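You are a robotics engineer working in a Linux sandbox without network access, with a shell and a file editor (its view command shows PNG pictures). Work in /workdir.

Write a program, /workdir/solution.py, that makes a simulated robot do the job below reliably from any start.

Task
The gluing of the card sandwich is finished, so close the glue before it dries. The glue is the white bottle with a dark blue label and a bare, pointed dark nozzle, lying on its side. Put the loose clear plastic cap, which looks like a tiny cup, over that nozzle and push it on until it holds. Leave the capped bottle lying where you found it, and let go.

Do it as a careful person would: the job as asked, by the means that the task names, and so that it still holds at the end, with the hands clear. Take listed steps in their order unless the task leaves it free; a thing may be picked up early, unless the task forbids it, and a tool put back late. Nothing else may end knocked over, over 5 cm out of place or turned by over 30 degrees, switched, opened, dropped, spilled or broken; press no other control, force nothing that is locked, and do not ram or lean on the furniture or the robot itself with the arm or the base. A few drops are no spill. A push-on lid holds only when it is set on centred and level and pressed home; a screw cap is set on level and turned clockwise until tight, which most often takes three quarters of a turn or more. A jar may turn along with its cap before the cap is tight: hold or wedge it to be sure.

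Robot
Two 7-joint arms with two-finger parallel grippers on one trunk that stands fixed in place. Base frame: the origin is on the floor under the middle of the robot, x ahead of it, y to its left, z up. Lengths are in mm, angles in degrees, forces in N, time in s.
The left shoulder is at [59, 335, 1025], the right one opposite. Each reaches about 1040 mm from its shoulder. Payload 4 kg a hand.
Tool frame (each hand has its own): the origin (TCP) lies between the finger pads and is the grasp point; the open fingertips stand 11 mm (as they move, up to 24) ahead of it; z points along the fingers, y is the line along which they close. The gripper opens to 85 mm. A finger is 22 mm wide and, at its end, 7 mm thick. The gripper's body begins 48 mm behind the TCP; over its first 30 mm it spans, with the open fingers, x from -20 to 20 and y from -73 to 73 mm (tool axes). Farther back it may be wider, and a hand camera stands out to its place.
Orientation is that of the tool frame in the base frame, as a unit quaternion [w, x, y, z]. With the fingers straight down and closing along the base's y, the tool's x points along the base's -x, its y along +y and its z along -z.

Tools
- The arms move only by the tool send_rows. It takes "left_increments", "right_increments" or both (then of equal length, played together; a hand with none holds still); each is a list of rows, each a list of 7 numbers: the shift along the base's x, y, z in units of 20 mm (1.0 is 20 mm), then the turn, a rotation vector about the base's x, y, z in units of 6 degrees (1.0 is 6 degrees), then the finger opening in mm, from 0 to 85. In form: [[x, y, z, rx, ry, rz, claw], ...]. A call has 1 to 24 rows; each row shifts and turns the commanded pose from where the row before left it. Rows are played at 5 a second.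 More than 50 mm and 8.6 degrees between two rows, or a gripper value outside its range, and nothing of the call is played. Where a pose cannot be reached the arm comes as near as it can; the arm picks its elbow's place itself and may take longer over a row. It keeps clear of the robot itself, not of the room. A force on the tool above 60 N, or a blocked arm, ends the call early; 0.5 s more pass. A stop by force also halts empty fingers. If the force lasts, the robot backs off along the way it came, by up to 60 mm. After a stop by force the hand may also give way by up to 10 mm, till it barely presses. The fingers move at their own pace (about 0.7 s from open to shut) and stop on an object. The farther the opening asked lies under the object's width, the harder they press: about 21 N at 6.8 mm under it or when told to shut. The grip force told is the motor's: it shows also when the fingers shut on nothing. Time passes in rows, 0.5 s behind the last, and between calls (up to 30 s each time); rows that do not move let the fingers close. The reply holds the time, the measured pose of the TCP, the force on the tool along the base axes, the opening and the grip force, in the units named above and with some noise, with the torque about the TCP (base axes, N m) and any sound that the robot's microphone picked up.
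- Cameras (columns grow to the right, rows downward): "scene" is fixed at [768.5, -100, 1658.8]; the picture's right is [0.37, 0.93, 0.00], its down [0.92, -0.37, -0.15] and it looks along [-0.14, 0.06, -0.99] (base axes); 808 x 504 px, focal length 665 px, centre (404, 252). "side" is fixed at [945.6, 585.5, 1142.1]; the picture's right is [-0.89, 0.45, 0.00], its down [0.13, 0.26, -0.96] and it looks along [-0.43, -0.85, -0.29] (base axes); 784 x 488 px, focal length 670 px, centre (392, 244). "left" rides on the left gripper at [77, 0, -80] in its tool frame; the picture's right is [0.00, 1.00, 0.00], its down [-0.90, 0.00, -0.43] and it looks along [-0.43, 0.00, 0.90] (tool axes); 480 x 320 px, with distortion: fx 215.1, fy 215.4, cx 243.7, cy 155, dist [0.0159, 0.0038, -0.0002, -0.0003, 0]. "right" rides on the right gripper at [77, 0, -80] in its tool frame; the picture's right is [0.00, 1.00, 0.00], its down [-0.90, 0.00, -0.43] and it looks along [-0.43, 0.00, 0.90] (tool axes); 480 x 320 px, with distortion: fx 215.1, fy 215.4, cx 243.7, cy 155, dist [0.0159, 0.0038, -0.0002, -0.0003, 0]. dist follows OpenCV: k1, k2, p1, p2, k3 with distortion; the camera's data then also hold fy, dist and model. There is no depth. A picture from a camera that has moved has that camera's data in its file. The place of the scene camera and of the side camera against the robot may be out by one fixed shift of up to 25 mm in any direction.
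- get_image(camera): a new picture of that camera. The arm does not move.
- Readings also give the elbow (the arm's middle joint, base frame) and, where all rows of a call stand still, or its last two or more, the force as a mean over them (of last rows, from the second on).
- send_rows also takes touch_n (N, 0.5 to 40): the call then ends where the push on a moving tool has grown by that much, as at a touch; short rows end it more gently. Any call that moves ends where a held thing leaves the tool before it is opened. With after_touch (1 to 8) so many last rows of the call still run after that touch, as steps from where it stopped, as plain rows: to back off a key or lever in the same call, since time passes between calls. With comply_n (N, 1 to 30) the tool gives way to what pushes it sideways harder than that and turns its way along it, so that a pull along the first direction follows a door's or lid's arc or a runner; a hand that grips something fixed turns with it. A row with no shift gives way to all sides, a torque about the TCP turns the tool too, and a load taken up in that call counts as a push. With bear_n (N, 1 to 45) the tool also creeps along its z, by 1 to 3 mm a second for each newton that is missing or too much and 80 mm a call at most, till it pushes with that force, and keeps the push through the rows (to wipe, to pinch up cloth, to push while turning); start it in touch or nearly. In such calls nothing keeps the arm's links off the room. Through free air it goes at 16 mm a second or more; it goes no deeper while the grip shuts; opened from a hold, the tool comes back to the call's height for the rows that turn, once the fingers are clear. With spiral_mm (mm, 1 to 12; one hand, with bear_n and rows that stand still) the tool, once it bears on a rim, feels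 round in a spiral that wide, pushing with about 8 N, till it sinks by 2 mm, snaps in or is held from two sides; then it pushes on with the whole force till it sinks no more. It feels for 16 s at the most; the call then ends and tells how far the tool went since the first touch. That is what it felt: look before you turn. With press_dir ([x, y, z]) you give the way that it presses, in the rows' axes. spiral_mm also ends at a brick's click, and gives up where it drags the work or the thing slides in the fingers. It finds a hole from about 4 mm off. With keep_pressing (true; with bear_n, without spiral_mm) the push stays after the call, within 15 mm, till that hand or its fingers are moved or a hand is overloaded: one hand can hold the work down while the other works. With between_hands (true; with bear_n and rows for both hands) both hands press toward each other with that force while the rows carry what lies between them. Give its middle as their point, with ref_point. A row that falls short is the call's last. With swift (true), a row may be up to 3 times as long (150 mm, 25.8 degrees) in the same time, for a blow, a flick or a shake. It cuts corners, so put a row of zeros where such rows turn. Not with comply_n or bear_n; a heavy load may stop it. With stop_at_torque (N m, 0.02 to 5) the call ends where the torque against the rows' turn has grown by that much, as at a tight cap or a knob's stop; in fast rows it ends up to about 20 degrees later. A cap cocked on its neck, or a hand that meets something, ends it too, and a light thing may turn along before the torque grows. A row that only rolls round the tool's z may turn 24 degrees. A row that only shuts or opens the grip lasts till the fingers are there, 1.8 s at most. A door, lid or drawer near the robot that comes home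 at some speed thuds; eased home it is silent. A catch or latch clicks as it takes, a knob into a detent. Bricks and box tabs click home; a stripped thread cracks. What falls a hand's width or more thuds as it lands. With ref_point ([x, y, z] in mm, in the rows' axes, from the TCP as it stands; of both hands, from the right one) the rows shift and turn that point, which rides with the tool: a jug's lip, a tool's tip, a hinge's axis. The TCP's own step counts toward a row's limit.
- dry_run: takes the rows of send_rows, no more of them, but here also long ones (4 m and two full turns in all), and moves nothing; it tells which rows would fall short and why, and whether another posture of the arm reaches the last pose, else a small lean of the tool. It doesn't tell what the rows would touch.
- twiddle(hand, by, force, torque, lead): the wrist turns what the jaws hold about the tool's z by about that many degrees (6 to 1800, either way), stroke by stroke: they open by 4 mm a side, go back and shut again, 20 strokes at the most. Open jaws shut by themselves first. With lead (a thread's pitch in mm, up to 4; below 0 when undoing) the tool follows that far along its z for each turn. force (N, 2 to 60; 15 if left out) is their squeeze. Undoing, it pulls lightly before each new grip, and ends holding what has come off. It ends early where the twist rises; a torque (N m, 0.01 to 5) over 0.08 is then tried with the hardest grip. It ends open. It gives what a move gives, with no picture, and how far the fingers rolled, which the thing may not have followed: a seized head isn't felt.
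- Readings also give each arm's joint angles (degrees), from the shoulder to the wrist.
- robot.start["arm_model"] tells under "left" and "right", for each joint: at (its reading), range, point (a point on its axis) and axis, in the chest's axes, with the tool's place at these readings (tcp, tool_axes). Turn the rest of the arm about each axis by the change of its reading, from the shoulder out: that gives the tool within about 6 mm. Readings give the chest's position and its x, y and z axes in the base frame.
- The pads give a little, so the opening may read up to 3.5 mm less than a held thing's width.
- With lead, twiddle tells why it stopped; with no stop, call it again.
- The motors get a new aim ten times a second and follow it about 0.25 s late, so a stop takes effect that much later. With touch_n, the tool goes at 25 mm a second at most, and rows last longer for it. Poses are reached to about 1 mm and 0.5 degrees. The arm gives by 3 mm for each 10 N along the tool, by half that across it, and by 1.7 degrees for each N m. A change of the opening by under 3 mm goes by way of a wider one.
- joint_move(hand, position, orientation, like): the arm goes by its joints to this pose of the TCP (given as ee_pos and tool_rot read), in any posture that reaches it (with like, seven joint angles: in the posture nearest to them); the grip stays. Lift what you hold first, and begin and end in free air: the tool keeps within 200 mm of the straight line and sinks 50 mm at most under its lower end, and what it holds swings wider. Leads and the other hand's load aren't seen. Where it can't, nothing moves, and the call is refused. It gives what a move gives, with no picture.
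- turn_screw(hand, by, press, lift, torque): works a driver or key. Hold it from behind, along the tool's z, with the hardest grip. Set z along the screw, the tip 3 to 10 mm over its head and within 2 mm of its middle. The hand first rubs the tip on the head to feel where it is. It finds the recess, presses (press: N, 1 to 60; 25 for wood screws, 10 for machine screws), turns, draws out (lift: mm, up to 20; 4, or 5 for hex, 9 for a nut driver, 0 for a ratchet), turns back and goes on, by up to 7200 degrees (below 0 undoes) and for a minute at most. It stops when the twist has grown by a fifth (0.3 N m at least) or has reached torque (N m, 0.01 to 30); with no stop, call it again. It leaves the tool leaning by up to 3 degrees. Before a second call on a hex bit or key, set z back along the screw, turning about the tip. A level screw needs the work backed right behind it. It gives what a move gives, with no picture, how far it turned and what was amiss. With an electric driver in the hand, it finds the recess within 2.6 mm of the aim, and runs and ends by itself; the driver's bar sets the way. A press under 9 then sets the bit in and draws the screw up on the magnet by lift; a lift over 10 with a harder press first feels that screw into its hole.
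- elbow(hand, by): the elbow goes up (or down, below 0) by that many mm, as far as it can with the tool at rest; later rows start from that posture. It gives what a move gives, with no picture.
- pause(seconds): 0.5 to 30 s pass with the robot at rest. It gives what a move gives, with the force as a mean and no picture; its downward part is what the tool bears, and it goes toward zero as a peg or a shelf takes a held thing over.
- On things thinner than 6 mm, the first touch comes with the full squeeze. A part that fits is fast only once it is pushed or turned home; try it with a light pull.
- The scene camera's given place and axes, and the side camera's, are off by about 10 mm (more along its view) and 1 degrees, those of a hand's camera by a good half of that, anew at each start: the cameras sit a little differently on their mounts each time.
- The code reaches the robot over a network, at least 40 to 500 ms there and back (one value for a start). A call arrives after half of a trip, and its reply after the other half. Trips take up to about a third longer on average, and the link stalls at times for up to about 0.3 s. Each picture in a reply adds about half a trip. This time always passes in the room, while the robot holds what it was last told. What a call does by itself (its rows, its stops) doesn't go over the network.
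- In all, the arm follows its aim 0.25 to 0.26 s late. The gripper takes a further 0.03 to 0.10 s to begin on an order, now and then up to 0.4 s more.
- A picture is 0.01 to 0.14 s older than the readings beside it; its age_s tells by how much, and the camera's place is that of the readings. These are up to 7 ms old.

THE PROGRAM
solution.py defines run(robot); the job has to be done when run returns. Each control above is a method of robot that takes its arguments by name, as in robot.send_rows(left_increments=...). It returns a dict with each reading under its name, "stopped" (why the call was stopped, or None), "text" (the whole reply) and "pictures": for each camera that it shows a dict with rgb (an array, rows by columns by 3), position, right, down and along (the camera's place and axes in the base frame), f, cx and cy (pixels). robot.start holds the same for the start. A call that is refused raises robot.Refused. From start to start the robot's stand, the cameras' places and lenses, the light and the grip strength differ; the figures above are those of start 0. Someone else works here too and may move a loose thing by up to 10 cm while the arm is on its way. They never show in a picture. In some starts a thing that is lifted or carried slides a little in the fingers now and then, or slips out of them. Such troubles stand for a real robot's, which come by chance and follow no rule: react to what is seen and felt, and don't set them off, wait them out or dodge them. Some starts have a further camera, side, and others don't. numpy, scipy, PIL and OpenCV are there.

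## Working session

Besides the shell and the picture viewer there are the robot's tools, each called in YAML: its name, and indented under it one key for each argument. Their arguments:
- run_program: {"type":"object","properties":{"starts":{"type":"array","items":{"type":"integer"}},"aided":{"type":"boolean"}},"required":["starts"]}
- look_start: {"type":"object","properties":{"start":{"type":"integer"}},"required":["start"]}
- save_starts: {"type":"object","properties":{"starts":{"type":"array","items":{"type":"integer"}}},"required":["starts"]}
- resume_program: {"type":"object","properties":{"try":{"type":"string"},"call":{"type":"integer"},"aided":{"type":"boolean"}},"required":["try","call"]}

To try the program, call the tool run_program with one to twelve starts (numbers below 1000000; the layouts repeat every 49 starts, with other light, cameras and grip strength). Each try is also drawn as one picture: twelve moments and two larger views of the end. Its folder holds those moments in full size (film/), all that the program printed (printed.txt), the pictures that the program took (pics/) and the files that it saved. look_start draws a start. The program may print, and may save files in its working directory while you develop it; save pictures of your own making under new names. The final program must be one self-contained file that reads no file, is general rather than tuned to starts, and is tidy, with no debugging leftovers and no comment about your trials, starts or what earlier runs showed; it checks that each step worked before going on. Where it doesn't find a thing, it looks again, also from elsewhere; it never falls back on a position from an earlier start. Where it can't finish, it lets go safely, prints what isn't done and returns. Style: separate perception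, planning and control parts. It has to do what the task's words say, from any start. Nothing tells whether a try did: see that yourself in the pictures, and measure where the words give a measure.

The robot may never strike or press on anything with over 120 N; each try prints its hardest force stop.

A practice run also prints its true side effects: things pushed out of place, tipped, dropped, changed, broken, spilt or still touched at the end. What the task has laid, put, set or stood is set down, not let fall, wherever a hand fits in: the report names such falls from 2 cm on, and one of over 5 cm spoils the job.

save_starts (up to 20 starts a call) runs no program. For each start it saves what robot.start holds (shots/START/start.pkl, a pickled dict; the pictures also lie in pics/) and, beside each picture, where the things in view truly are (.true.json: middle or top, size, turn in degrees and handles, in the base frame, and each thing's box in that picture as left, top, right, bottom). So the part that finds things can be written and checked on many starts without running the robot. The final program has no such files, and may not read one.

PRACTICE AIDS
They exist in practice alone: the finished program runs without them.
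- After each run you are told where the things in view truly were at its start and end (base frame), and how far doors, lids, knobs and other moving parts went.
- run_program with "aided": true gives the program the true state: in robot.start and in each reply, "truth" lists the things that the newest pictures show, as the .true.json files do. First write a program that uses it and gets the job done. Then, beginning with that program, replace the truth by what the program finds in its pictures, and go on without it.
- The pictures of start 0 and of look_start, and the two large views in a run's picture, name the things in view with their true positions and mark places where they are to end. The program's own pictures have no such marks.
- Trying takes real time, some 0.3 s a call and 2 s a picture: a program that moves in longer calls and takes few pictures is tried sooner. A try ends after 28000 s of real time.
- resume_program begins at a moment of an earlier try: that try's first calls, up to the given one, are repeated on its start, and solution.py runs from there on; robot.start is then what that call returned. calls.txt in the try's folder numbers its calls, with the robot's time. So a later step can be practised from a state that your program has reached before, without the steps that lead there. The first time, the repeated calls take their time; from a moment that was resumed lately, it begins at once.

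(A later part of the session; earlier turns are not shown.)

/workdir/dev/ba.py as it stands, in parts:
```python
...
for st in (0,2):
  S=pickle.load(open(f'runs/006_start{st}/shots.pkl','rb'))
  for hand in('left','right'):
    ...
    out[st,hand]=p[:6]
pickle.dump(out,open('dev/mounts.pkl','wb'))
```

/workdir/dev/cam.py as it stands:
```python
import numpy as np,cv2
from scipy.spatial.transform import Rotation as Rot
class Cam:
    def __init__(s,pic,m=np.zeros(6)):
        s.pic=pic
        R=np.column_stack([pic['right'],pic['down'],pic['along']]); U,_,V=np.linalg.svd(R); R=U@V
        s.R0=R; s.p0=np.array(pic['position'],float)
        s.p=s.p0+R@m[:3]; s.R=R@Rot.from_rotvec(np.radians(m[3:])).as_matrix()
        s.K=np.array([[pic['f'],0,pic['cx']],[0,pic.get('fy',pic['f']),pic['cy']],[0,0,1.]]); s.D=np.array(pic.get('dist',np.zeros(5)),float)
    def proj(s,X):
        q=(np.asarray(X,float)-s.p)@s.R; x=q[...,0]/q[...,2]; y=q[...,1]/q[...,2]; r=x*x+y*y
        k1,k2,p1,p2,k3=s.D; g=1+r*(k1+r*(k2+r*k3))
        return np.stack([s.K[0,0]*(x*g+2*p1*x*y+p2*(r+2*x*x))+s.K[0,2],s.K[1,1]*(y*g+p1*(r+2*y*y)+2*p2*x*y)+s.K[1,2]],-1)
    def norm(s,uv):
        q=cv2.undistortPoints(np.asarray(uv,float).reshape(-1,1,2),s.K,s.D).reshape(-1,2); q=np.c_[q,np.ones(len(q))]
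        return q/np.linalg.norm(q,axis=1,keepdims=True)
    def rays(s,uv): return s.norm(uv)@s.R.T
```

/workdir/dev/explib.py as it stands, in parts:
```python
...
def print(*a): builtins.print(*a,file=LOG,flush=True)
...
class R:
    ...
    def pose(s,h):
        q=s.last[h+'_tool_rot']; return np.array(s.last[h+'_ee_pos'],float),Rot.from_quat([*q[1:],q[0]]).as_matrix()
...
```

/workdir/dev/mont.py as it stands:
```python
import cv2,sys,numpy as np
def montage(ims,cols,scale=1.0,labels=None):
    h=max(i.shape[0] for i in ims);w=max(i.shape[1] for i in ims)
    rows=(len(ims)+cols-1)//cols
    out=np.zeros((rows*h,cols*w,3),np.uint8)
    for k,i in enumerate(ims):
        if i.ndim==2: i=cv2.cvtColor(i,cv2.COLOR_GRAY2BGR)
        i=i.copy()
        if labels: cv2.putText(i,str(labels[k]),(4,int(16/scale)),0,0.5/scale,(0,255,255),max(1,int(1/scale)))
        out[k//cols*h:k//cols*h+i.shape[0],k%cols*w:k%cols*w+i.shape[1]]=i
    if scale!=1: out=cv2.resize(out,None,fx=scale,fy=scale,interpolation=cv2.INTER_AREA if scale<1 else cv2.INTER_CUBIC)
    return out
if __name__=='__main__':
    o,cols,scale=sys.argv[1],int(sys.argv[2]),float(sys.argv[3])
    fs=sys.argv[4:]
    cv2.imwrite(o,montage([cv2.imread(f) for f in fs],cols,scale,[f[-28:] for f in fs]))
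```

```bash
cd /workdir; cat > dev/brief.py <<'E'
import re,sys
L=open(sys.argv[1]).read().split('\n'); pat=sys.argv[2] if len(sys.argv)>2 else ''
cur=''
for l in L:
    if l.startswith('  shot') or not l: continue
    if l.startswith('      T'):
        t=re.sub(r"\.0|[\[\]\(\),']|glue |lear ",'',l[7:])
        if re.match(pat,cur): print(cur,'|',t)
        cur=''
    else:
        m=re.match(r'(\S*) (\w)\w+ t (\S+) err \[(.*?)\] (\S+) F \[(.*?)\] w (\S+) (\S+) q \[.*?\] (.*)',l)
        import numpy as np
        e=np.linalg.norm([float(x) for x in m[4].split()]);F=np.linalg.norm(eval(m[6]))
        cur+=f"{m[1] if not cur else ''} {m[2]} e{e:.0f} F{F:.0f} w{m[7]} g{m[8]} {m[9].replace('None','')[:70]}"
E
echo 8; python3 dev/brief.py runs/007_start8/log.txt 'close|lift|turn|roll|pre|push|relax|pull'; for s in 3 6 9; do echo $s; python3 dev/brief.py runs/007_start$s/log.txt '.'; done; for s in 1 7; do echo $s; python3 dev/brief.py runs/007_start$s/log.txt 'close3|turn|roll|push(2|4|62)'; done
```

```text
8
close l e0 F0 w40.4 g30.1   |  b 791 -113 779 155 90 c 820 199 780 -90 0
close37.30 r e0 F1 w39.2 g4.6   |  b 792 -114 780 155 90 c 820 199 780 -90 0
lift l e1 F0 w40.4 g29.7   r e0 F1 w39.2 g4.3   |  b 790 -114 800 155 91 c 821 199 805 -91 0
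turn r e1 F1 w39.2 g4.6   l e0 F2 w39.1 g29.6   |  b 776 -84 800 40 90 c 837 211 793 174 53
roll l e2 F1 w38.1 g29.7   |  b 776 -83 801 40 90 c 703 3 800 44 87
pre l e2 F1 w38.1 g29.8   |  b 776 -83 801 40 90 c 725 -19 798 44 87
pre l e1 F1 w38.1 g30.0   |  b 776 -84 801 40 90 c 730 -26 800 45 87
push20 l e5 F5 w38.1 g29.8   |  b 785 -94 798 40 87 c 740 -38 798 44 88
push28 l e1 F5 w38.1 g30.0   |  b 793 -103 795 39 84 c 747 -48 799 44 88
push34 l e1 F5 w38.1 g29.8   |  b 800 -108 793 38 81 c 752 -54 799 44 88
push40 l e3 F1 w38.1 g29.6   |  b 800 -106 792 37 79 c 756 -60 801 43 88
push44 l e1 F4 w38.1 g29.6   |  b 800 -106 791 37 80 c 758 -62 799 43 88
push47 l e1 F4 w38.1 g30.0   |  b 800 -106 791 37 80 c 758 -62 799 43 88
push50 l e1 F5 w38.1 g30.2   |  b 802 -108 791 37 81 c 761 -65 799 44 88
push53 l e1 F5 w38.1 g30.5   |  b 802 -109 791 37 81 c 763 -67 799 43 88
push56 l e1 F7 w38.1 g30.0   |  b 804 -110 791 37 82 c 765 -69 798 44 88
push59 l e1 F6 w38.1 g29.6   |  b 806 -113 791 37 82 c 768 -72 798 44 87
push62 l e1 F5 w38.1 g29.8   |  b 807 -114 792 37 82 c 770 -73 799 44 87
relax l e6 F4 w38.1 g29.5   |  b 801 -106 792 37 80 c 763 -66 802 44 83
pull l e1 F3 w38.1 g29.5   |  b 803 -109 791 37 80 c 759 -61 802 44 83
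relax l e2 F3 w38.1 g30.2   |  b 804 -111 791 37 81 c 761 -64 801 44 83
turn r e1 F1 w38.7 g4.7   l e3 F1 w70.4 g0.1   |  b 807 -81 790 153 81 c 779 -137 797 154 90
3
survey l e1 F0 w85.2 g0.2   r e1 F1 w84.8 g0.1   |  b 841 -163 779 155 90 c 870 150 779 -90 0
look l e108 F2 w85.2 g0.1   r e143 F1 w84.8 g0.0   |  b 841 -163 779 155 90 c 870 150 779 -90 0
look l e178 F0 w85.2 g0.0   r e183 F1 w84.8 g0.1   |  b 841 -163 779 155 90 c 870 150 779 -90 0
look l e219 F1 w85.2 g0.1   r e229 F1 w84.8 g0.1   |  b 841 -163 779 155 90 c 870 150 779 -90 0
look l e207 F1 w85.2 g0.0   r e228 F1 w84.8 g0.1   |  b 841 -163 779 155 90 c 870 150 779 -90 0
down l e250 F1 w66.5 g0.1   r e277 F1 w56.4 g0.0   |  b 841 -163 779 155 90 c 870 150 779 -90 0
close l e1 F1 w0.2 g30.7   |  b 841 -163 779 155 90 c 870 150 779 -90 0
close37.30 r e0 F1 w37.3 g0.2   |  b 841 -163 779 155 90 c 870 150 779 -90 0
close36.80 r e0 F1 w37.3 g0.0   |  b 841 -163 779 155 90 c 870 150 779 -90 0
close36.30 r e0 F1 w37.3 g0.1   |  b 841 -163 779 155 90 c 870 150 779 -90 0
close35.80 r e0 F1 w35.7 g0.0   |  b 841 -163 779 155 90 c 870 150 779 -90 0
close35.30 r e0 F1 w35.7 g0.1   |  b 841 -163 779 155 90 c 870 150 779 -90 0
lift l e219 F1 w0.2 g30.3   r e262 F1 w35.7 g0.1   |  b 841 -163 779 155 90 c 870 150 779 -90 0
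turn r e2 F1 w35.7 g0.1   l e8 F7 w0.2 g30.2   |  b 901 -79 780 -39 90 c 878 146 780 -90 0
roll l e8 F1 w0.2 g30.9   |  b 901 -79 780 -39 90 c 872 103 780 124 93
6
survey l e1 F1 w85.3 g0.0   r e2 F1 w85.1 g0.1   |  b 791 -213 779 155 90 c 820 100 779 -90 0
look l e81 F0 w85.3 g0.0   r e103 F1 w85.1 g0.0   |  b 791 -213 779 155 90 c 820 100 779 -90 0
look l e155 F1 w85.3 g0.1   r e148 F1 w85.1 g0.1   |  b 791 -213 779 155 90 c 820 100 779 -90 0
look l e198 F1 w85.3 g0.1   r e197 F1 w85.1 g0.1   |  b 791 -213 779 155 90 c 820 100 779 -90 0
look l e187 F0 w85.3 g0.0   r e196 F2 w85.1 g0.0   |  b 791 -213 779 155 90 c 820 100 779 -90 0
down l e229 F1 w66.2 g0.1   r e248 F1 w56.4 g0.1   |  b 791 -213 779 155 90 c 820 100 779 -90 0
close l e1 F1 w0.2 g28.8   |  b 791 -213 779 155 90 c 820 100 779 -90 0
close37.30 r e0 F1 w37.2 g0.1   |  b 791 -213 779 155 90 c 820 100 779 -90 0
close36.80 r e0 F1 w37.2 g0.0   |  b 791 -213 779 155 90 c 820 100 779 -90 0
close36.30 r e0 F1 w37.2 g0.1   |  b 791 -213 779 155 90 c 820 100 779 -90 0
close35.80 r e0 F1 w36.5 g0.1   |  b 791 -213 779 155 90 c 820 100 779 -90 0
close35.30 r e0 F0 w35.1 g0.0   |  b 791 -213 779 155 90 c 820 100 779 -90 0
lift l e197 F1 w0.2 g28.9   r e232 F0 w35.1 g0.0   |  b 791 -213 779 155 90 c 820 100 779 -90 0
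turn r e3 F1 w35.1 g0.0   l e7 F9 w0.2 g28.9   |  b 791 -213 779 155 90 c 830 96 779 -90 0
roll l e9 F1 w0.2 g29.1   |  b 791 -213 779 155 90 c 835 73 780 -53 93
9
survey l e1 F1 w85.2 g0.1   r e2 F1 w85.3 g0.1   |  b 841 -163 779 155 90 c 870 150 779 -90 0
look l e99 F1 w85.2 g0.0   r e141 F0 w85.3 g0.1   |  b 841 -163 779 155 90 c 870 150 779 -90 0
look l e169 F1 w85.2 g0.1   r e183 F0 w85.3 g0.1   |  b 841 -163 779 155 90 c 870 150 779 -90 0
look l e212 F1 w85.2 g0.1   r e228 F1 w85.3 g0.0   |  b 841 -163 779 155 90 c 870 150 779 -90 0
look l e201 F1 w85.2 g0.1   r e228 F1 w85.3 g0.0   |  b 841 -163 779 155 90 c 870 150 779 -90 0
down l e243 F0 w66.3 g0.0   r e277 F0 w56.6 g0.1   |  b 841 -163 779 155 90 c 870 150 779 -90 0
close l e0 F1 w0.1 g20.7   |  b 841 -163 779 155 90 c 870 150 779 -90 0
close37.30 r e0 F0 w37.1 g0.1   |  b 841 -163 779 155 90 c 870 150 779 -90 0
close36.80 r e0 F1 w37.1 g0.0   |  b 841 -163 779 155 90 c 870 150 779 -90 0
close36.30 r e0 F1 w37.1 g0.1   |  b 841 -163 779 155 90 c 870 150 779 -90 0
close35.80 r e0 F1 w36.2 g0.0   |  b 841 -163 779 155 90 c 870 150 779 -90 0
close35.30 r e0 F1 w36.2 g0.2   |  b 841 -163 779 155 90 c 870 150 779 -90 0
lift l e213 F1 w0.1 g19.6   r e263 F1 w36.2 g0.0   |  b 841 -163 779 155 90 c 870 150 779 -90 0
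turn r e1 F1 w35.3 g0.7   l e7 F7 w0.1 g19.6   |  b 857 -162 779 166 90 c 881 146 779 -90 0
roll l e9 F0 w0.1 g20.3   |  b 857 -162 780 166 90 c 887 149 779 -94 0
1
close37.30 r e0 F1 w39.6 g4.6   |  b 741 -106 780 -152 90 c 770 101 780 -90 1
turn r e2 F1 w39.6 g5.3   l e0 F1 w40.4 g30.3   |  b 713 -82 799 41 90 c 771 100 805 167 59
roll l e1 F1 w40.4 g30.1   |  b 713 -81 799 41 90 c 623 28 799 41 90
push20 l e1 F1 w40.4 g29.8   |  b 713 -81 799 41 90 c 661 -17 799 40 90
push28 l e1 F1 w40.4 g29.7   |  b 713 -81 799 41 90 c 667 -24 799 40 90
push40 l e1 F6 w40.4 g29.7   |  b 719 -88 798 40 90 c 674 -32 798 41 90
push44 l e1 F5 w40.4 g29.6   |  b 721 -91 798 42 89 c 676 -36 798 41 90
push47 l e1 F7 w40.4 g29.6   |  b 724 -94 797 43 88 c 678 -39 798 41 90
push62 l e1 F3 w40.4 g29.2   |  b 726 -93 795 44 86 c 688 -50 798 41 90
turn r e2 F1 w38.9 g4.8   l e3 F0 w70.4 g0.1   |  b 734 -94 792 -141 86 c 654 -57 779 55 93
7
close37.30 r e0 F1 w39.2 g7.1   |  b 741 -213 779 155 90 c 770 101 780 -90 1
close37.57 r e0 F1 w39.2 g6.6   |  b 741 -213 779 155 90 c 770 101 780 -90 1
turn r e2 F1 w39.2 g6.8   l e1 F1 w40.0 g43.7   |  b 724 -132 798 40 90 c 772 101 805 167 58
roll l e1 F1 w40.0 g43.3   |  b 725 -133 798 40 90 c 639 -31 799 39 95
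push20 l e1 F0 w40.0 g44.4   |  b 725 -133 798 40 90 c 677 -78 797 39 95
push28 l e0 F2 w40.0 g43.5   |  b 725 -133 799 40 90 c 683 -84 798 39 95
push40 l e1 F5 w40.0 g44.0   |  b 726 -136 799 40 90 c 690 -92 798 39 95
push44 l e2 F7 w40.0 g43.8   |  b 727 -137 799 40 91 c 692 -95 798 39 95
push47 l e1 F8 w40.0 g43.7   |  b 729 -139 800 40 92 c 695 -97 798 39 95
push62 l e1 F8 w40.0 g43.8   |  b 738 -151 801 41 92 c 704 -109 799 39 95
turn r e4 F3 w38.5 g6.2   l e1 F1 w69.9 g0.0   |  b 749 -203 798 154 86 c 723 -255 801 155 90
```

```bash
cd /workdir; python3 - <<'E'
import pickle
for s in(3,6):
    S=pickle.load(open(f'runs/007_start{s}/shots.pkl','rb'))
    print([l for l in S[2]['state']['text'].split('\n') if 'joint' in l or not l.startswith(('left_','right_','chest'))])
E
python3 dev/brief.py runs/007_start1/log.txt 'surv|look|down|close'; echo; python3 dev/brief.py runs/007_start5/log.txt 'close|lift|turn|roll|pre|push[2-4]'; echo;  python3 dev/brief.py runs/007_start10/log.txt 'lift|turn|roll|pre|push[2-4]'
python3 - <<'E'
import pickle,cv2,sys
sys.path.insert(0,'dev')
from mont import montage
ims=[];lab=[]
for s in(7,8,5):
    S=pickle.load(open(f'runs/007_start{s}/shots.pkl','rb'))
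    for i in(8,14,16,18): ims.append(S[i]['pic']['rgb'][60:,80:400,::-1]);lab.append(f"{s} {i} {S[i]['tag']}")
cv2.imwrite('v/a.jpg',montage(ims,4,1,lab))
E
```

```text
['time: 7.3', 'left_joint angles: [-11.5, 28.4, -34.0, 92.8, 22.5, 34.5, 132.3]', 'right_joint angles: [50.7, 62.9, 102.8, 82.5, -80.9, 91.0, -174.9]', 'right hand out of reach, approached as far as the arm can: row 7 (row 7: joint 7 at its end (1 is at the shoulder); short by 3.0 mm and 2.0 degrees)', "left joints allow a turn about the tool's z of: [70.0, -360.0]", "right joints allow a turn about the tool's z of: [0.0, -360.0]"]
['time: 8.3', 'left_joint angles: [-7.0, 26.6, -30.5, 96.3, 22.2, 30.7, 124.8]', 'right_joint angles: [49.2, 67.6, 110.0, 85.5, -85.9, 98.0, -175.4]', 'right hand out of reach, approached as far as the arm can: row 8 (row 8: joint 7 at its end (1 is at the shoulder); short by 6.0 mm and 4.0 degrees)', "left joints allow a turn about the tool's z of: [80.0, -360.0]", "right joints allow a turn about the tool's z of: [0.0, -350.0]"]
survey l e1 F1 w85.3 g0.0   r e2 F1 w85.1 g0.2   |  b 741 -213 779 155 90 c 770 100 779 -90 0
look l e1 F1 w85.3 g0.2   r e2 F1 w85.1 g0.1   |  b 741 -213 779 155 90 c 770 100 779 -90 0
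look l e1 F0 w85.3 g0.0   r e1 F1 w85.1 g0.1   |  b 741 -213 779 155 90 c 770 100 779 -90 0
look l e2 F0 w85.3 g0.0   r e1 F1 w85.1 g0.0   |  b 742 -142 780 27 90 c 770 100 779 -90 0
look l e1 F1 w85.3 g0.0   r e2 F1 w85.1 g0.0   |  b 741 -107 780 -152 90 c 770 100 779 -90 0
down l e1 F1 w66.4 g0.0   r e1 F1 w55.9 g0.0   |  b 741 -107 780 -152 90 c 770 100 779 -90 0
close l e0 F2 w40.4 g29.8   |  b 741 -107 780 -152 90 c 770 101 780 -90 1
close37.30 r e0 F1 w39.6 g4.6   |  b 741 -106 780 -152 90 c 770 101 780 -90 1
down r e5 F5 w38.9 g5.0   |  b 737 -93 780 -152 90 c 654 -57 779 55 93

close l e0 F1 w40.4 g32.5   |  b 791 -163 779 155 90 c 820 149 780 -90 1
close37.30 r e0 F1 w39.4 g4.8   |  b 790 -163 780 155 90 c 820 149 780 -90 1
lift l e1 F1 w40.4 g32.9   r e1 F1 w39.4 g4.7   |  b 790 -165 800 155 89 c 821 150 806 -91 1
turn r e1 F1 w39.4 g4.7   l e2 F1 w40.4 g32.5   |  b 776 -134 801 40 90 c 822 150 804 166 59
roll l e1 F1 w40.4 g32.6   |  b 776 -134 800 40 90 c 687 -27 799 39 90
pre l e1 F1 w40.4 g32.8   |  b 776 -134 800 40 90 c 706 -51 798 39 90
pre l e1 F0 w40.4 g32.3   |  b 776 -134 800 40 90 c 713 -57 798 39 90
push20 l e1 F1 w40.4 g32.5   |  b 776 -134 800 40 90 c 727 -74 798 39 89
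push28 l e1 F2 w40.4 g32.8   |  b 777 -134 800 40 90 c 732 -78 799 39 89
push34 l e1 F7 w40.4 g32.8   |  b 779 -138 800 39 89 c 735 -83 799 39 90
push40 l e2 F7 w40.4 g32.5   |  b 782 -143 799 39 89 c 738 -87 798 39 90
push44 l e1 F8 w40.4 g32.9   |  b 786 -147 797 39 87 c 742 -92 798 39 90
push47 l e1 F8 w40.4 g32.4   |  b 788 -149 797 39 85 c 744 -94 799 39 90
turn r e2 F1 w38.6 g5.2   l e1 F1 w70.3 g0.0   |  b 802 -144 794 154 85 c 724 -118 779 50 93

lift l e1 F0 w40.8 g36.3   r e0 F2 w39.0 g5.0   |  b 741 -163 801 155 90 c 770 151 803 -90 1
turn r e0 F2 w39.0 g5.4   l e2 F1 w40.8 g36.6   |  b 726 -135 801 40 90 c 772 150 806 166 60
roll l e1 F1 w40.8 g36.4   |  b 727 -135 801 40 90 c 639 -30 799 39 90
pre l e1 F1 w40.8 g36.5   |  b 727 -135 801 40 90 c 657 -51 800 39 91
pre l e1 F0 w40.8 g36.8   |  b 727 -135 801 40 90 c 664 -58 799 39 90
push20 l e1 F1 w40.8 g36.5   |  b 727 -135 801 40 90 c 677 -75 799 39 90
push28 l e0 F2 w40.8 g36.3   |  b 727 -136 801 40 90 c 682 -81 799 39 90
push34 l e3 F7 w40.8 g36.6   |  b 729 -139 802 39 90 c 685 -83 799 39 90
push40 l e1 F7 w40.8 g36.9   |  b 734 -144 801 39 89 c 690 -89 799 38 92
push44 l e1 F7 w40.8 g36.8   |  b 737 -147 800 38 87 c 693 -93 799 38 93
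push47 l e1 F7 w40.8 g36.0   |  b 740 -149 799 38 86 c 695 -96 799 38 94
turn r e1 F1 w38.5 g6.0   l e1 F1 w70.0 g0.0   |  b 748 -151 796 154 84 c 721 -206 801 154 91
```

View /workdir/v/a.jpg

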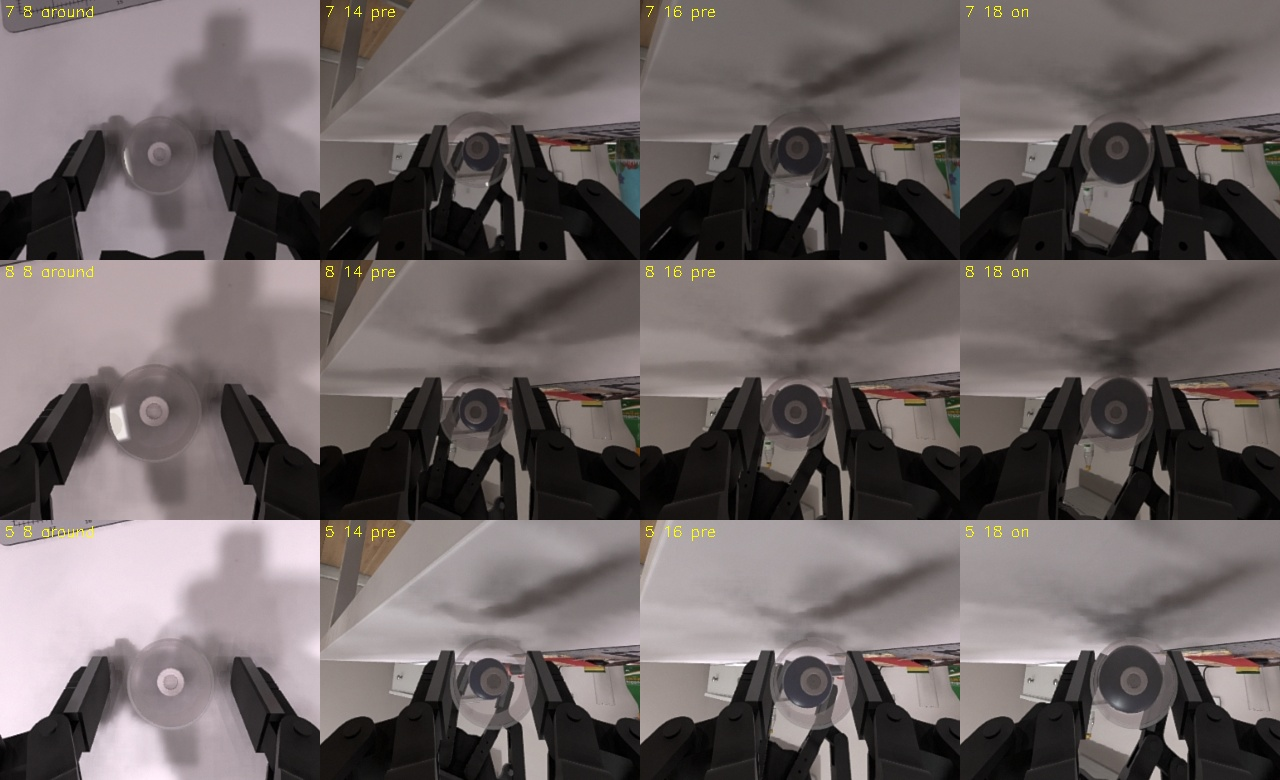

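```bash
cd /workdir; python3 - <<'E'
import pickle,cv2,sys,numpy as np
sys.path.insert(0,'dev')
from mont import montage
from cam import *
ims=[];lab=[]
for s in(7,8,10):
    S=pickle.load(open(f'runs/007_start{s}/shots.pkl','rb'))
    for i in(6,10,12,16):
        x=S[i];c=Cam(x['pic']);uv=c.proj(x['truth']['clear glue cap']['centre'])
        p=cv2.getRectSubPix(np.ascontiguousarray(x['pic']['rgb'][...,::-1]),(116,116),tuple(np.round(uv))).astype(np.float32)
        lo,hi=np.percentile(p[25:-25,25:-25],[1,99]); p=np.clip((p-lo+8)/(hi-lo+16)*255,0,255).astype(np.uint8)
        ims.append(cv2.resize(p,None,fx=3,fy=3,interpolation=cv2.INTER_CUBIC));lab.append(f"{s} {i} {lo:.0f}-{hi:.0f}")
cv2.imwrite('v/a.jpg',montage(ims,4,1,lab))
E
```

```text
(no output)
```

View /workdir/v/a.jpg

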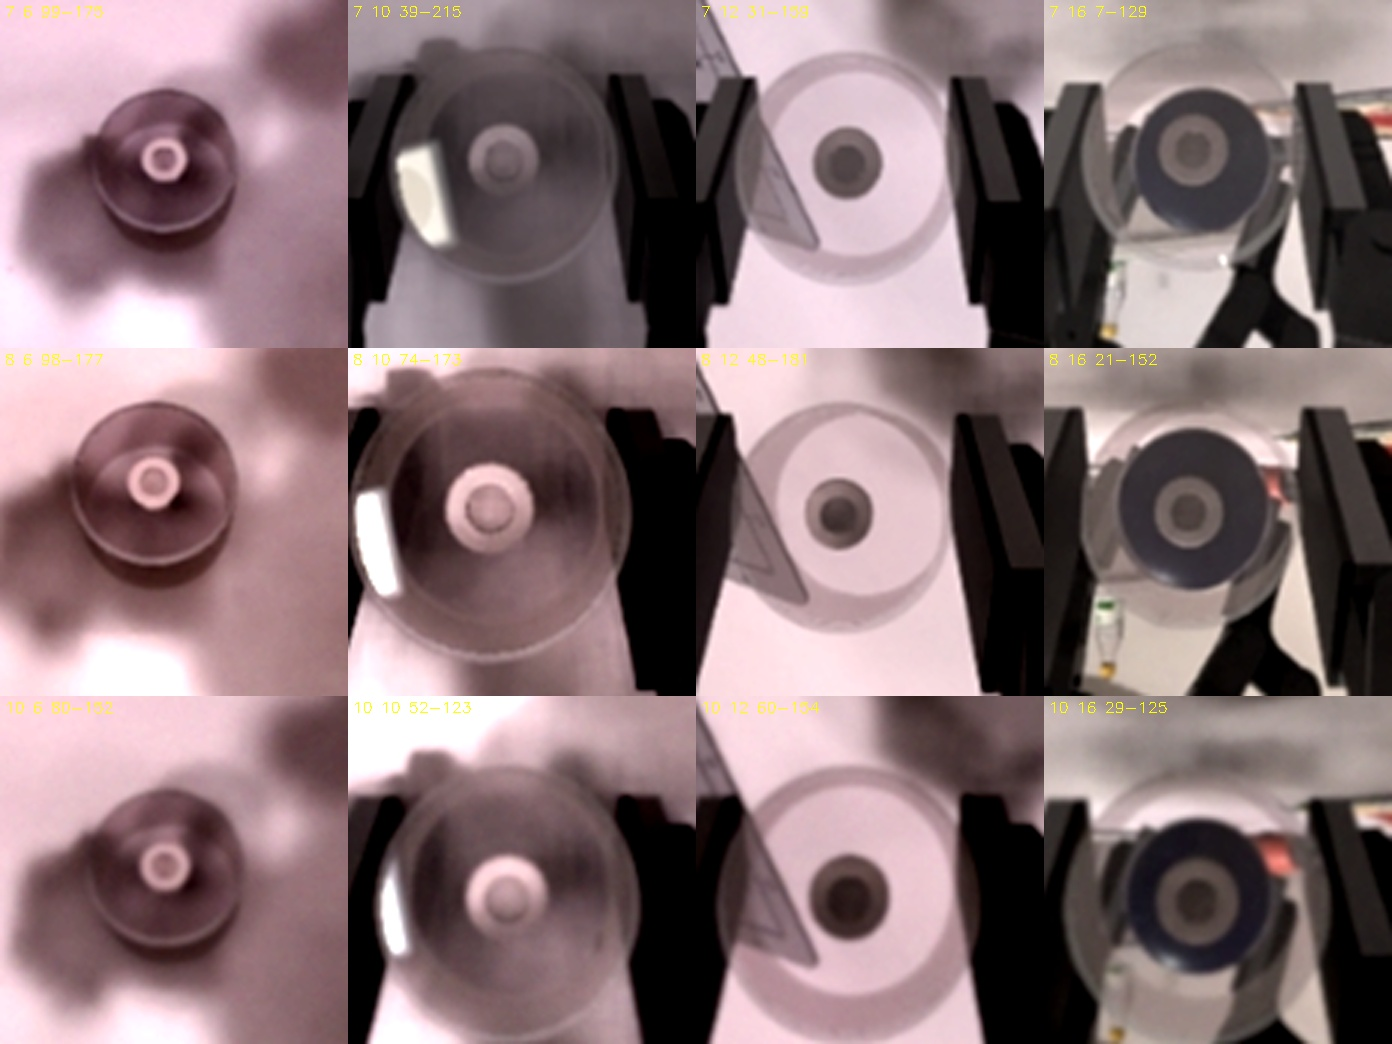

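```bash
cd /workdir; mkdir -p src; cat > src/a_head.py <<'E'
"""Put the clear cap on the glue bottle and leave the bottle lying where it was.

One hand takes the cap so that its camera looks through it. The other lifts the
bottle a little, with a grip too light to squeeze glue out. The two meet just
above the table, where the cap is centred by sight, slid on and pressed home.

Lengths are in mm, angles in degrees, forces in N.
"""
import itertools
from collections import namedtuple

import cv2
import numpy as np
from scipy.spatial.transform import Rotation

# =============================================================================
# Geometry
# =============================================================================

UP = np.array([0.0, 0.0, 1.0])
TOOL_Z = np.array([0.0, 0.0, 1.0])

Pose = namedtuple("Pose", "pos rot")        # a tool frame; rot's columns are its axes
Body = namedtuple("Body", "centre axis")    # the axis points to the nozzle or the mouth


class Trouble(Exception):
    """A step did not work."""


def norm(v):
    return np.linalg.norm(v, axis=-1)


def unit(v):
    v = np.asarray(v, float)
    return v / np.maximum(norm(v), 1e-9)[..., None]


def across(v, axis):
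    """The part of v that is perpendicular to a unit axis."""
    return v - np.sum(v * axis, axis=-1, keepdims=True) * axis


def level(v):
    return across(v, UP)


def bearing(degrees):
    a = np.radians(degrees)
    return np.stack([np.cos(a), np.sin(a), np.zeros_like(a)], axis=-1)


def angle(a, b):
    return np.degrees(np.arccos(np.clip(unit(a) @ unit(b), -1, 1)))


def turn(rotation_vector):
    return Rotation.from_rotvec(rotation_vector, degrees=True).as_matrix()


def turn_between(start, end):
    return Rotation.from_matrix(end @ start.T).as_rotvec(degrees=True)


def swing(a, b):
    """The rotation vector of the shortest turn from direction a to direction b."""
    return unit(np.cross(a, b)) * angle(a, b)


def frame(first, second):
    second = unit(across(second, first))
    return np.column_stack([first, second, np.cross(first, second)])


def shifted(pose, by):
    return Pose(pose.pos + by, pose.rot)


def to_tool(pose, body):
    return Body((body.centre - pose.pos) @ pose.rot, body.axis @ pose.rot)


def to_base(pose, body):
    return Body(pose.pos + pose.rot @ body.centre, pose.rot @ body.axis)


def fingertip_reach(opening):
    """How far the fingertips stand ahead of the TCP; they swing on 57 mm links."""
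    return np.sqrt(57.0 ** 2 - (opening / 2 - 5.2) ** 2) - 32.8


E
cat > src/b_perc.py <<'E'
# =============================================================================
# Perception: outlines of known shapes are matched to the edges in a picture
# =============================================================================

# An edge of a round thing runs from (place along the axis, radius) `start` to `end`:
#   side: both flanks    band: the near arc of a circle on the wall
#   ring: a full circle  end:  the arc of an end face that lies on the silhouette
# `shade` is 1 where the inside (of a band: the side ahead) is darker, -1 where it is
# lighter, and 0 where it may be either.
Edge = namedtuple("Edge", "kind start end points shade")
Shape = namedtuple("Shape", "name radius half_length edges contrast")
Outline = namedtuple("Outline", "pixel normal weight shade")

BOTTLE = Shape("bottle", 19.5, 69.5, (
    Edge("side", (-65.0, 19.5), (27.0, 19.5), 9, 0),
    Edge("side", (32.0, 18.0), (49.0, 17.7), 5, 1),
    Edge("side", (56.0, 3.7), (68.0, 1.9), 4, 1),
    Edge("end", (51.0, 17.3), None, 16, 1),
    Edge("end", (-68.5, 19.0), None, 8, 0),
    Edge("band", (30.0, 18.5), None, 8, 1),
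    Edge("band", (22.0, 19.5), None, 6, -1),
    Edge("band", (-60.0, 19.5), None, 6, 1)), 0.02)
CAP = Shape("cap", 20.5, 19.5, (
    Edge("side", (-17.0, 18.8), (17.0, 20.4), 7, 0),
    Edge("ring", (-19.3, 18.6), None, 24, 0),
    Edge("ring", (19.5, 20.3), None, 24, 0),
    Edge("ring", (-16.0, 5.5), None, 8, 0)), 0.005)
SHOULDER = 53.0         # from the bottle's centre to the front of its collar
SEAT = 53.0             # from the bottle's centre to that of a cap pressed home

LENS_PLACE = np.array([77.0, 0.0, -80.0])
LENS_AXES = np.array([[0, -0.9028, -0.43], [1, 0, 0], [0, -0.43, 0.9028]])
# The silhouette of a wide open finger pad, as its hand's camera sees it (tool frame).
PAD_EDGES = np.array([[[11.0, 49.0, 1.0], [11.0, 49.0, 7.0]],
                      [[10.0, 48.0, 9.5], [10.0, 43.0, 9.5]],
                      [[7.0, 42.3, 11.0], [-6.0, 42.3, 11.0]],
                      [[-11.0, 42.3, 5.0], [-11.0, 42.3, -22.0]]])


class View:
    """A picture with its camera; `mount` corrects the camera's place and axes."""

    def __init__(self, picture, mount=np.zeros(6), opening=None):
        self.focal = np.array([picture["f"], picture.get("fy", picture["f"])])
        self.middle = np.array([picture["cx"], picture["cy"]], float)
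        self.told = Pose(np.array(picture["position"], float),
                         frame(unit(picture["right"]), unit(picture["down"])))
        self.set_mount(mount)
        grey = np.asarray(picture["rgb"], np.float32) @ np.float32([0.35, 0.5, 0.15])
        if picture.get("dist") is not None:
            matrix = np.vstack([np.c_[np.diag(self.focal), self.middle], [0, 0, 1]])
            maps = cv2.initUndistortRectifyMap(matrix, np.array(picture["dist"], float), None,
                                               matrix, grey.shape[::-1], cv2.CV_32FC1)
            grey = cv2.remap(grey, *maps, cv2.INTER_CUBIC, borderMode=cv2.BORDER_REPLICATE)
        self.light = np.log(np.maximum(grey, 0) + 0.3 * np.percentile(grey, 80))
        self.detail = self.blurred(0.7) - self.blurred(4.0)
        self.gradient = np.dstack([cv2.Scharr(self.detail, -1, 1, 0),
                                   cv2.Scharr(self.detail, -1, 0, 1)]) / 32
        self.clear = np.pad(np.ones(np.subtract(grey.shape, 10), np.float32), 5)
        if opening is not None:
            self._hide_fingers(opening)

    def set_mount(self, mount):
        self.eye = self.told.pos + self.told.rot @ mount[:3]
        self.axes = self.told.rot @ turn(mount[3:])

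    @property
    def tool(self):
        """The pose of the hand that carries this camera."""
        rot = self.told.rot @ LENS_AXES.T
        return Pose(self.told.pos - rot @ LENS_PLACE, rot)

    def blurred(self, sigma):
        return cv2.GaussianBlur(self.light, (0, 0), sigma)

    def project(self, points):
        local = (points - self.eye) @ self.axes
        return local[..., :2] / np.maximum(local[..., 2:], 1e-3) * self.focal + self.middle

    def on_plane(self, pixels, height):
        """Where the pixels' rays meet a level plane, for those that do."""
        rays = np.c_[(pixels - self.middle) / self.focal, np.ones(len(pixels))] @ self.axes.T
        rays = rays[rays[:, 2] < -0.05]
        return self.eye + rays * (height - self.eye[2]) / rays[:, 2:]

    def _hide_fingers(self, opening):
        gap, tip, tool = opening / 2, fingertip_reach(opening), self.tool
        parts = [((-11, 11), (gap - 0.5, gap + 8), (tip - 38, tip + 1)),
                 ((-8, 8), (gap + 5, gap + 14), (tip - 38, tip - 6)),
                 ((-19, 19), (gap + 2, gap + 32), (tip - 70, tip - 37))]
        for side, part in itertools.product((-1, 1), parts):
            corners = np.array(list(itertools.product(*part))) * [1, side, 1]
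            pixels = self.project(tool.pos + corners @ tool.rot.T)
            cv2.fillConvexPoly(self.clear, cv2.convexHull(np.int32(np.round(pixels))), 0)


def sample(image, pixels):
    """The image's values at an array of pixels; zero outside it."""
    flat = np.float32(np.clip(pixels, -9, 9999)).reshape(len(pixels), -1, 2)
    return cv2.remap(image, flat, None, cv2.INTER_LINEAR).reshape(
        pixels.shape[:-1] + image.shape[2:])


def draw(view, points, tangents, inward, weight, shade):
    """Project edge points given in the camera's axes; the normals point inward."""
    flat = points[..., :2] / np.maximum(points[..., 2:], 1e-3)
    along = unit(tangents[..., :2] - flat * tangents[..., 2:])
    normal = along[..., ::-1] * [-1, 1]
    side = np.sum(normal * (inward[..., :2] - flat * inward[..., 2:]), axis=-1, keepdims=True)
    return Outline(flat * view.focal + view.middle, np.where(side < 0, -normal, normal),
                   weight, shade)


def edge_samples(edge, count, eye_along, eye_off):
    """Points of an edge as (place along the axis, radius, angle from the eye, shown)."""
    (place, radius), steps = edge.start, (np.arange(count) + 0.5) / count
    if edge.kind == "side":
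        slope = (edge.end[1] - radius) / (edge.end[0] - place)
        flank = (radius + slope * (eye_along - place)) / eye_off
        run = np.tile(steps, 2) * (edge.end[0] - place)
        angles = np.arccos(np.clip(flank, -1, 1)) * np.repeat([1, -1], count)
        return place + run, radius + slope * run, angles, np.abs(flank) < 0.5
    flank = np.arccos(np.minimum(radius / eye_off, 1))
    near_arc = 0.85 * flank * (2 * steps - 1)
    if edge.kind == "band":
        return place, radius, near_arc, eye_off > radius + 0.3 * np.abs(eye_along - place)
    if edge.kind == "end":
        far_arc = np.pi + (np.pi - 1.15 * flank) * (2 * steps - 1)
        return place, radius, np.where(eye_along / place > 1, far_arc, near_arc), True
    return place, radius, 2 * np.pi * steps, True


def outline(view, shape, bodies, density=1):
    """The outlines of a shape for a Body whose fields are arrays of poses."""
    centre = (np.atleast_2d(bodies.centre) - view.eye) @ view.axes
    axis = np.atleast_2d(bodies.axis) @ view.axes
    to_eye = across(-centre, axis)
    eye_along = -np.sum(centre * axis, axis=-1, keepdims=True)
    eye_off = np.maximum(norm(to_eye), 1e-6)[:, None]
    centre, axis, first = centre[:, None], axis[:, None], unit(to_eye)[:, None]
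    second = np.cross(axis, first)
    parts = []
    for edge in shape.edges:
        samples = edge_samples(edge, edge.points * density, eye_along, eye_off)
        place, radius, angles, shown, _ = (
            a[..., None] for a in np.broadcast_arrays(*samples, eye_off))
        radial = np.cos(angles) * first + np.sin(angles) * second
        around = np.cos(angles) * second - np.sin(angles) * first
        parts.append(draw(view, centre + place * axis + radius * radial,
                          axis if edge.kind == "side" else around,
                          axis if edge.kind == "band" else -radial,
                          shown[..., 0], np.full(shown.shape[:2], edge.shade)))
    lines = Outline(*(np.concatenate(field, axis=1) for field in zip(*parts)))
    return lines._replace(weight=lines.weight * sample(view.clear, lines.pixel))


def agreement(view, lines, contrast):
    """For each outline, how well the picture's edges follow it: about 0 (not) to 1."""
    gradient = sample(view.gradient, lines.pixel)
    darkening = -np.sum(gradient * lines.normal, axis=-1)
    energy = np.sum(gradient ** 2, axis=-1)
    votes = (2 * darkening ** 2 - energy) / (energy + contrast ** 2)
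    votes = np.where(darkening * lines.shade < 0, np.minimum(votes, 0), votes)
    shown = np.maximum(lines.weight.sum(axis=1), 0.6 * lines.weight.shape[1])
    return np.sum(np.maximum(votes, -0.5) * lines.weight, axis=1) / shown


def edge_offsets(view, lines, contrast, reach):
    """How far along its normal each point of one outline is from an edge, and how surely."""
    pixel, normal, weight, shade = (field[0] for field in lines)
    steps = np.arange(-reach, reach + 0.01, 0.5)
    grid = (pixel[:, None, None] + steps[:, None, None] * normal[:, None, None]
            + np.array([[-1], [0], [1]]) * (normal[:, ::-1] * [-1, 1])[:, None, None])
    gradient = sample(view.gradient, grid).mean(axis=2)
    darkening = -np.sum(gradient * normal[:, None], axis=-1)
    strength = np.where(shade[:, None] == 0, np.abs(darkening),
                        np.maximum(darkening * shade[:, None], 0))
    rows = np.arange(len(pixel))
    best = 1 + np.argmax((strength * np.exp(-0.5 * (steps / reach) ** 2))[:, 1:-1], axis=1)
    near = np.abs(np.arange(len(steps)) - best[:, None]) <= 3
    crest = near * np.maximum(strength - 0.6 * strength[rows, best][:, None], 0) + 1e-12
    sure = strength[rows, best] ** 2 / (np.sum(gradient[rows, best] ** 2, -1) + contrast ** 2)
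    return crest @ steps / crest.sum(axis=1), weight * sure ** 2


def fit_outline(views, lines_for, start, spread, contrast):
    """Robust least squares of outline parameters that are expected within `spread` of 0."""
    values, spread = np.array(start, float), np.asarray(spread, float)
    nudges = np.vstack([np.zeros(len(values)), 0.01 * np.eye(len(values))])
    for reach, tolerance in ((4, 2.0), (3, 1.2), (2.5, 0.8), (2, 0.6), (2, 0.5), (2, 0.5)):
        matrix, pull = np.diag(spread ** -2.0), -values / spread ** 2
        for view in views:
            lines = lines_for(view, values + nudges)
            offsets, weight = edge_offsets(view, lines, contrast, reach)
            slopes = np.sum((lines.pixel[1:] - lines.pixel[0]) * lines.normal[0], -1) / 0.01
            weight = weight / (1 + (offsets / tolerance) ** 2)
            matrix += slopes * weight @ slopes.T
            pull += slopes @ (weight * offsets)
        values += np.linalg.solve(matrix, pull)
    return values


def grid_of(*ranges):
    return np.stack(np.meshgrid(*ranges, indexing="ij"), axis=-1).reshape(-1, len(ranges))


def span(limit, step):
    return step * np.arange(-(limit // step), limit // step + 1)


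def finger_outline(view, mounts):
    """The outlines of the open finger pads for an array of camera mounts."""
    starts, ends = np.concatenate([PAD_EDGES, PAD_EDGES * [1, -1, 1]]).transpose(1, 0, 2)
    tangents = np.repeat(ends - starts, 6, axis=0)
    points = np.linspace(starts, ends, 6, axis=1).reshape(-1, 3)
    inward = np.sign(points[:, 1:2]) * [0, 45, 0] + [0, 0, -8] - points
    axes = LENS_AXES @ turn(mounts[:, 3:])
    eyes = LENS_PLACE + mounts[:, None, :3] @ LENS_AXES.T
    ones = np.ones((len(mounts), len(points)))
    return draw(view, (points - eyes) @ axes, tangents @ axes, inward @ axes, ones, ones)


def find_mount(views):
    """How a hand camera sits on its mount, from pictures of its wide open fingers."""
    shifts = grid_of(span(16, 1), span(16, 1), span(16, 2), [0], [0], [0])
    scores = sum(agreement(view, finger_outline(view, shifts), 0.1) for view in views)
    return fit_outline(views, finger_outline, shifts[np.argmax(scores)],
                       [6, 6, 6, 0.3, 0.3, 0.3], 0.05)


def find_table(first, second):
    """The height at which two views of the table top agree best, and how well they do."""
    between = (first.eye + second.eye) / 2
    plane = grid_of(np.arange(0, 600, 4), span(400, 4), [0]).reshape(150, -1, 3) + level(between)
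    details = [view.blurred(1.5) - view.blurred(6.0) for view in (first, second)]

    def match(height):
        pixels = [view.project(plane + height * UP) for view in (first, second)]
        both = sample(first.clear, pixels[0]) * sample(second.clear, pixels[1])
        a, b = (sample(detail, at) * both for detail, at in zip(details, pixels))
        return np.sum(a * b) / (np.sqrt(np.sum(a * a) * np.sum(b * b)) + 1.0)

    rough = max(between[2] - np.arange(150, 650, 6), key=match)
    height = max(rough + span(6, 1), key=match)
    return height, match(height)


def scores_of(view, shape, bodies):
    """The agreement of many poses, taken in portions to spare memory."""
    return np.concatenate([
        agreement(view, outline(view, shape, Body(bodies.centre[i:i + 2000],
                                                  bodies.axis[i:i + 2000])), shape.contrast)
        for i in range(0, len(bodies.centre), 2000)])


def fit_body(view, shape, guess, axes, spread, starts=np.zeros((1, 6))):
    """Fit a pose near a guess, and score it.

    The six parameters shift the centre (mm) and bend the axis (degrees) along the
    columns of `axes`. The fit begins at the best of the parameter rows in `starts`.
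    """
    def bodies(values):
        return Body(guess.centre + values[..., :3] @ axes.T,
                    unit(guess.axis + np.radians(values[..., 3:]) @ axes.T))

    def lines_for(view, values):
        return outline(view, shape, bodies(values), density=3)

    start = starts[np.argmax(scores_of(view, shape, bodies(starts)))]
    values = fit_outline([view], lines_for, start, spread, shape.contrast)
    return bodies(values), agreement(view, lines_for(view, values), shape.contrast)[0]


def resting_guesses(view, shape, table):
    """Poses on the table that the picture gives some reason to try."""
    if shape is BOTTLE:
        darkness = view.blurred(12.0) - view.blurred(2.0)
        likely = (darkness > 0.12) & (view.blurred(2.0) < np.percentile(view.light, 70) - 0.45)
        axes, lever = bearing(np.arange(0.0, 360, 6)), 40.0     # turned about the dark collar
    else:
        likely = cv2.GaussianBlur(norm(view.gradient), (0, 0), 4.0) > 0.4 * shape.contrast
        likely &= cv2.GaussianBlur(np.abs(view.detail), (0, 0), 2.0) < 0.1
        axes, lever = np.vstack([-UP, UP, bearing(np.arange(0.0, 360, 15))]), 0.0
    pixels = np.argwhere(likely & (view.clear > 0))[:, ::-1]
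    places = view.on_plane(pixels, table + BOTTLE.radius)
    places[:, :2] = 4 * np.round(places[:, :2] / 4)
    places = np.unique(np.round(places, 1), axis=0)
    return Body((places[:, None] - lever * axes).reshape(-1, 3), np.tile(axes, (len(places), 1)))


def fit_resting(view, shape, guess):
    """Fit the pose of a thing that lies or stands on the table."""
    lying = abs(guess.axis[2]) < 0.5
    axes = frame(guess.axis, np.cross(UP, guess.axis)) if lying else np.eye(3)
    starts = grid_of(span(3, 1), span(3, 1), span(3, 3), [0], span(6 * lying, 2), [0])
    return fit_body(view, shape, guess, axes, [9, 9, 2, 0.01, 9 if lying else 0.01, 0.01], starts)


def find_resting(view, shape, table, around, radius):
    """The likeliest poses of a thing on the table near a place, as (body, score), best first."""
    guesses = resting_guesses(view, shape, table)
    near = norm(level(guesses.centre - around)) < radius
    if not near.any():
        return []
    centres, axes = guesses.centre[near], guesses.axis[near]
    scores = scores_of(view, shape, Body(centres, axes))
    found = []
    for _ in range(10):
        best = np.argmax(scores)
        found.append(fit_resting(view, shape, Body(centres[best], axes[best])))
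        scores[(norm(centres - centres[best]) < 7) & (axes @ axes[best] > 0.9)] = -1
    return sorted(found, key=lambda pair: -pair[1])


E
cat > dev/load.py <<'E'
import sys,glob,pickle,types
sys.path.insert(0,'/workdir/dev')
from mont import montage
src=''.join(open(f).read() for f in sorted(glob.glob('/workdir/src/*.py')))
exec(compile(src,'sol','exec'),globals())
def overlay(view,lines,k=3,half=60,at=None,stretch=True):
    px=lines.pixel[0]; w=lines.weight[0]
    c=np.round(px[w>0.5].mean(0) if at is None else at)
    g=np.exp(view.light); p=cv2.getRectSubPix(g,(2*half+1,2*half+1),tuple(float(x) for x in c))
    lo,hi=np.percentile(p,[0.5,99.5]); p=np.clip((p-lo)/(hi-lo),0,1)**0.8*255
    im=cv2.cvtColor(cv2.resize(p.astype(np.uint8),None,fx=k,fy=k,interpolation=cv2.INTER_CUBIC),cv2.COLOR_GRAY2BGR)
    for q,ww in zip(px,w):
        if ww>0.5:
            u=(q-c+half+.5)*k-.5; cv2.circle(im,(int(round(u[0])),int(round(u[1]))),1,(0,0,255),-1)
    return im
E
cat > dev/t_mount.py <<'E'
from load import *
import time
M=pickle.load(open('dev/mounts.pkl','rb'))
np.set_printoptions(precision=2,suppress=True,linewidth=150)
ims=[]
for (st,h),m in M.items():
    S=[x for x in pickle.load(open(f'runs/006_start{st}/shots.pkl','rb')) if x['cam']==h and x['tag'] in('','w85')]
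    def at(m):
        q=(np.array([0,0,5.])-LENS_PLACE-LENS_AXES@m[:3])@(LENS_AXES@turn(m[3:])); return q
    print(st,h,'BA',m)
    for i in(0,5,7):
        t=time.time();v=View(S[i]['pic']); f=find_mount([v]); print('   ',f,LENS_AXES@(at(f)-at(m)),round(time.time()-t,2))
    L=finger_outline(v,f[None]); o,w=edge_offsets(v,L,0.05,2); print('    res',o.reshape(8,2,3).mean(2).ravel())
    ims.append(overlay(v,L,4,40,L.pixel[0][:24].mean(0)+[0,15]))
cv2.imwrite('v/a.jpg',montage(ims,4))
E
python3 dev/t_mount.py
```

```text
0 left BA [ 3.02 -2.52  6.23  0.08  0.34  0.18]
    [ 3.28 -2.48  6.42  0.07  0.08  0.15] [ 0.14  0.19 -0.13] 0.38
    [ 3.32 -2.52  6.34  0.06  0.07  0.16] [ 0.08  0.17 -0.06] 0.2
    [ 3.32 -2.47  6.36  0.07  0.08  0.16] [ 0.11  0.17 -0.07] 0.2
    res [-0.08  0.15 -0.02  0.03 -0.11 -0.19  0.53  0.77  0.19  0.23  0.09  0.22 -0.04  0.01  0.52  0.34]
0 right BA [-0.93 -8.04  8.03 -0.53  0.31 -0.03]
    [-0.37 -6.98  7.76  0.09  0.03  0.08] [ 0.04  0.01 -0.17] 0.21
    [-0.3  -7.06  7.47  0.07  0.01 -0.01] [-0.13 -0.09  0.09] 0.21
    [-0.25 -7.06  7.47  0.09  0.01  0.03] [-0.16 -0.11  0.07] 0.2
    res [-0.29  0.19  0.01  0.14 -0.   -0.15  0.89  0.98  0.16  0.47 -0.1   0.2   0.06 -0.03  0.87  0.6 ]
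2 left BA [ 2.71  0.88  1.49 -0.19  0.22  0.15]
    [2.84 0.92 4.41 0.05 0.05 0.1 ] [ 0.94  0.16 -2.94] 0.2
    [2.98 0.89 4.29 0.04 0.03 0.1 ] [ 0.88  0.05 -2.82] 0.2
    [2.96 0.93 4.27 0.05 0.04 0.09] [ 0.88  0.06 -2.81] 0.2
    res [ 0.13  0.24 -0.17 -0.01  0.08 -0.08  0.79  0.97  0.36  0.36 -0.02  0.15  0.03  0.05  0.8   0.71]
2 right BA [3.12 4.02 3.43 0.18 0.54 0.34]
    [4.15 4.06 5.04 0.03 0.05 0.2 ] [ 0.94 -0.19 -1.22] 0.25
    [3.97 4.11 4.99 0.01 0.07 0.12] [ 1.   -0.1  -1.11] 0.21
    [4.07 4.06 4.99 0.03 0.06 0.18] [ 0.91 -0.14 -1.18] 0.2
    res [-0.13  0.1  -0.29 -0.09 -0.07 -0.14  1.17  1.58  0.66  0.62  0.07  0.32 -0.05  0.09  0.69  0.45]
```

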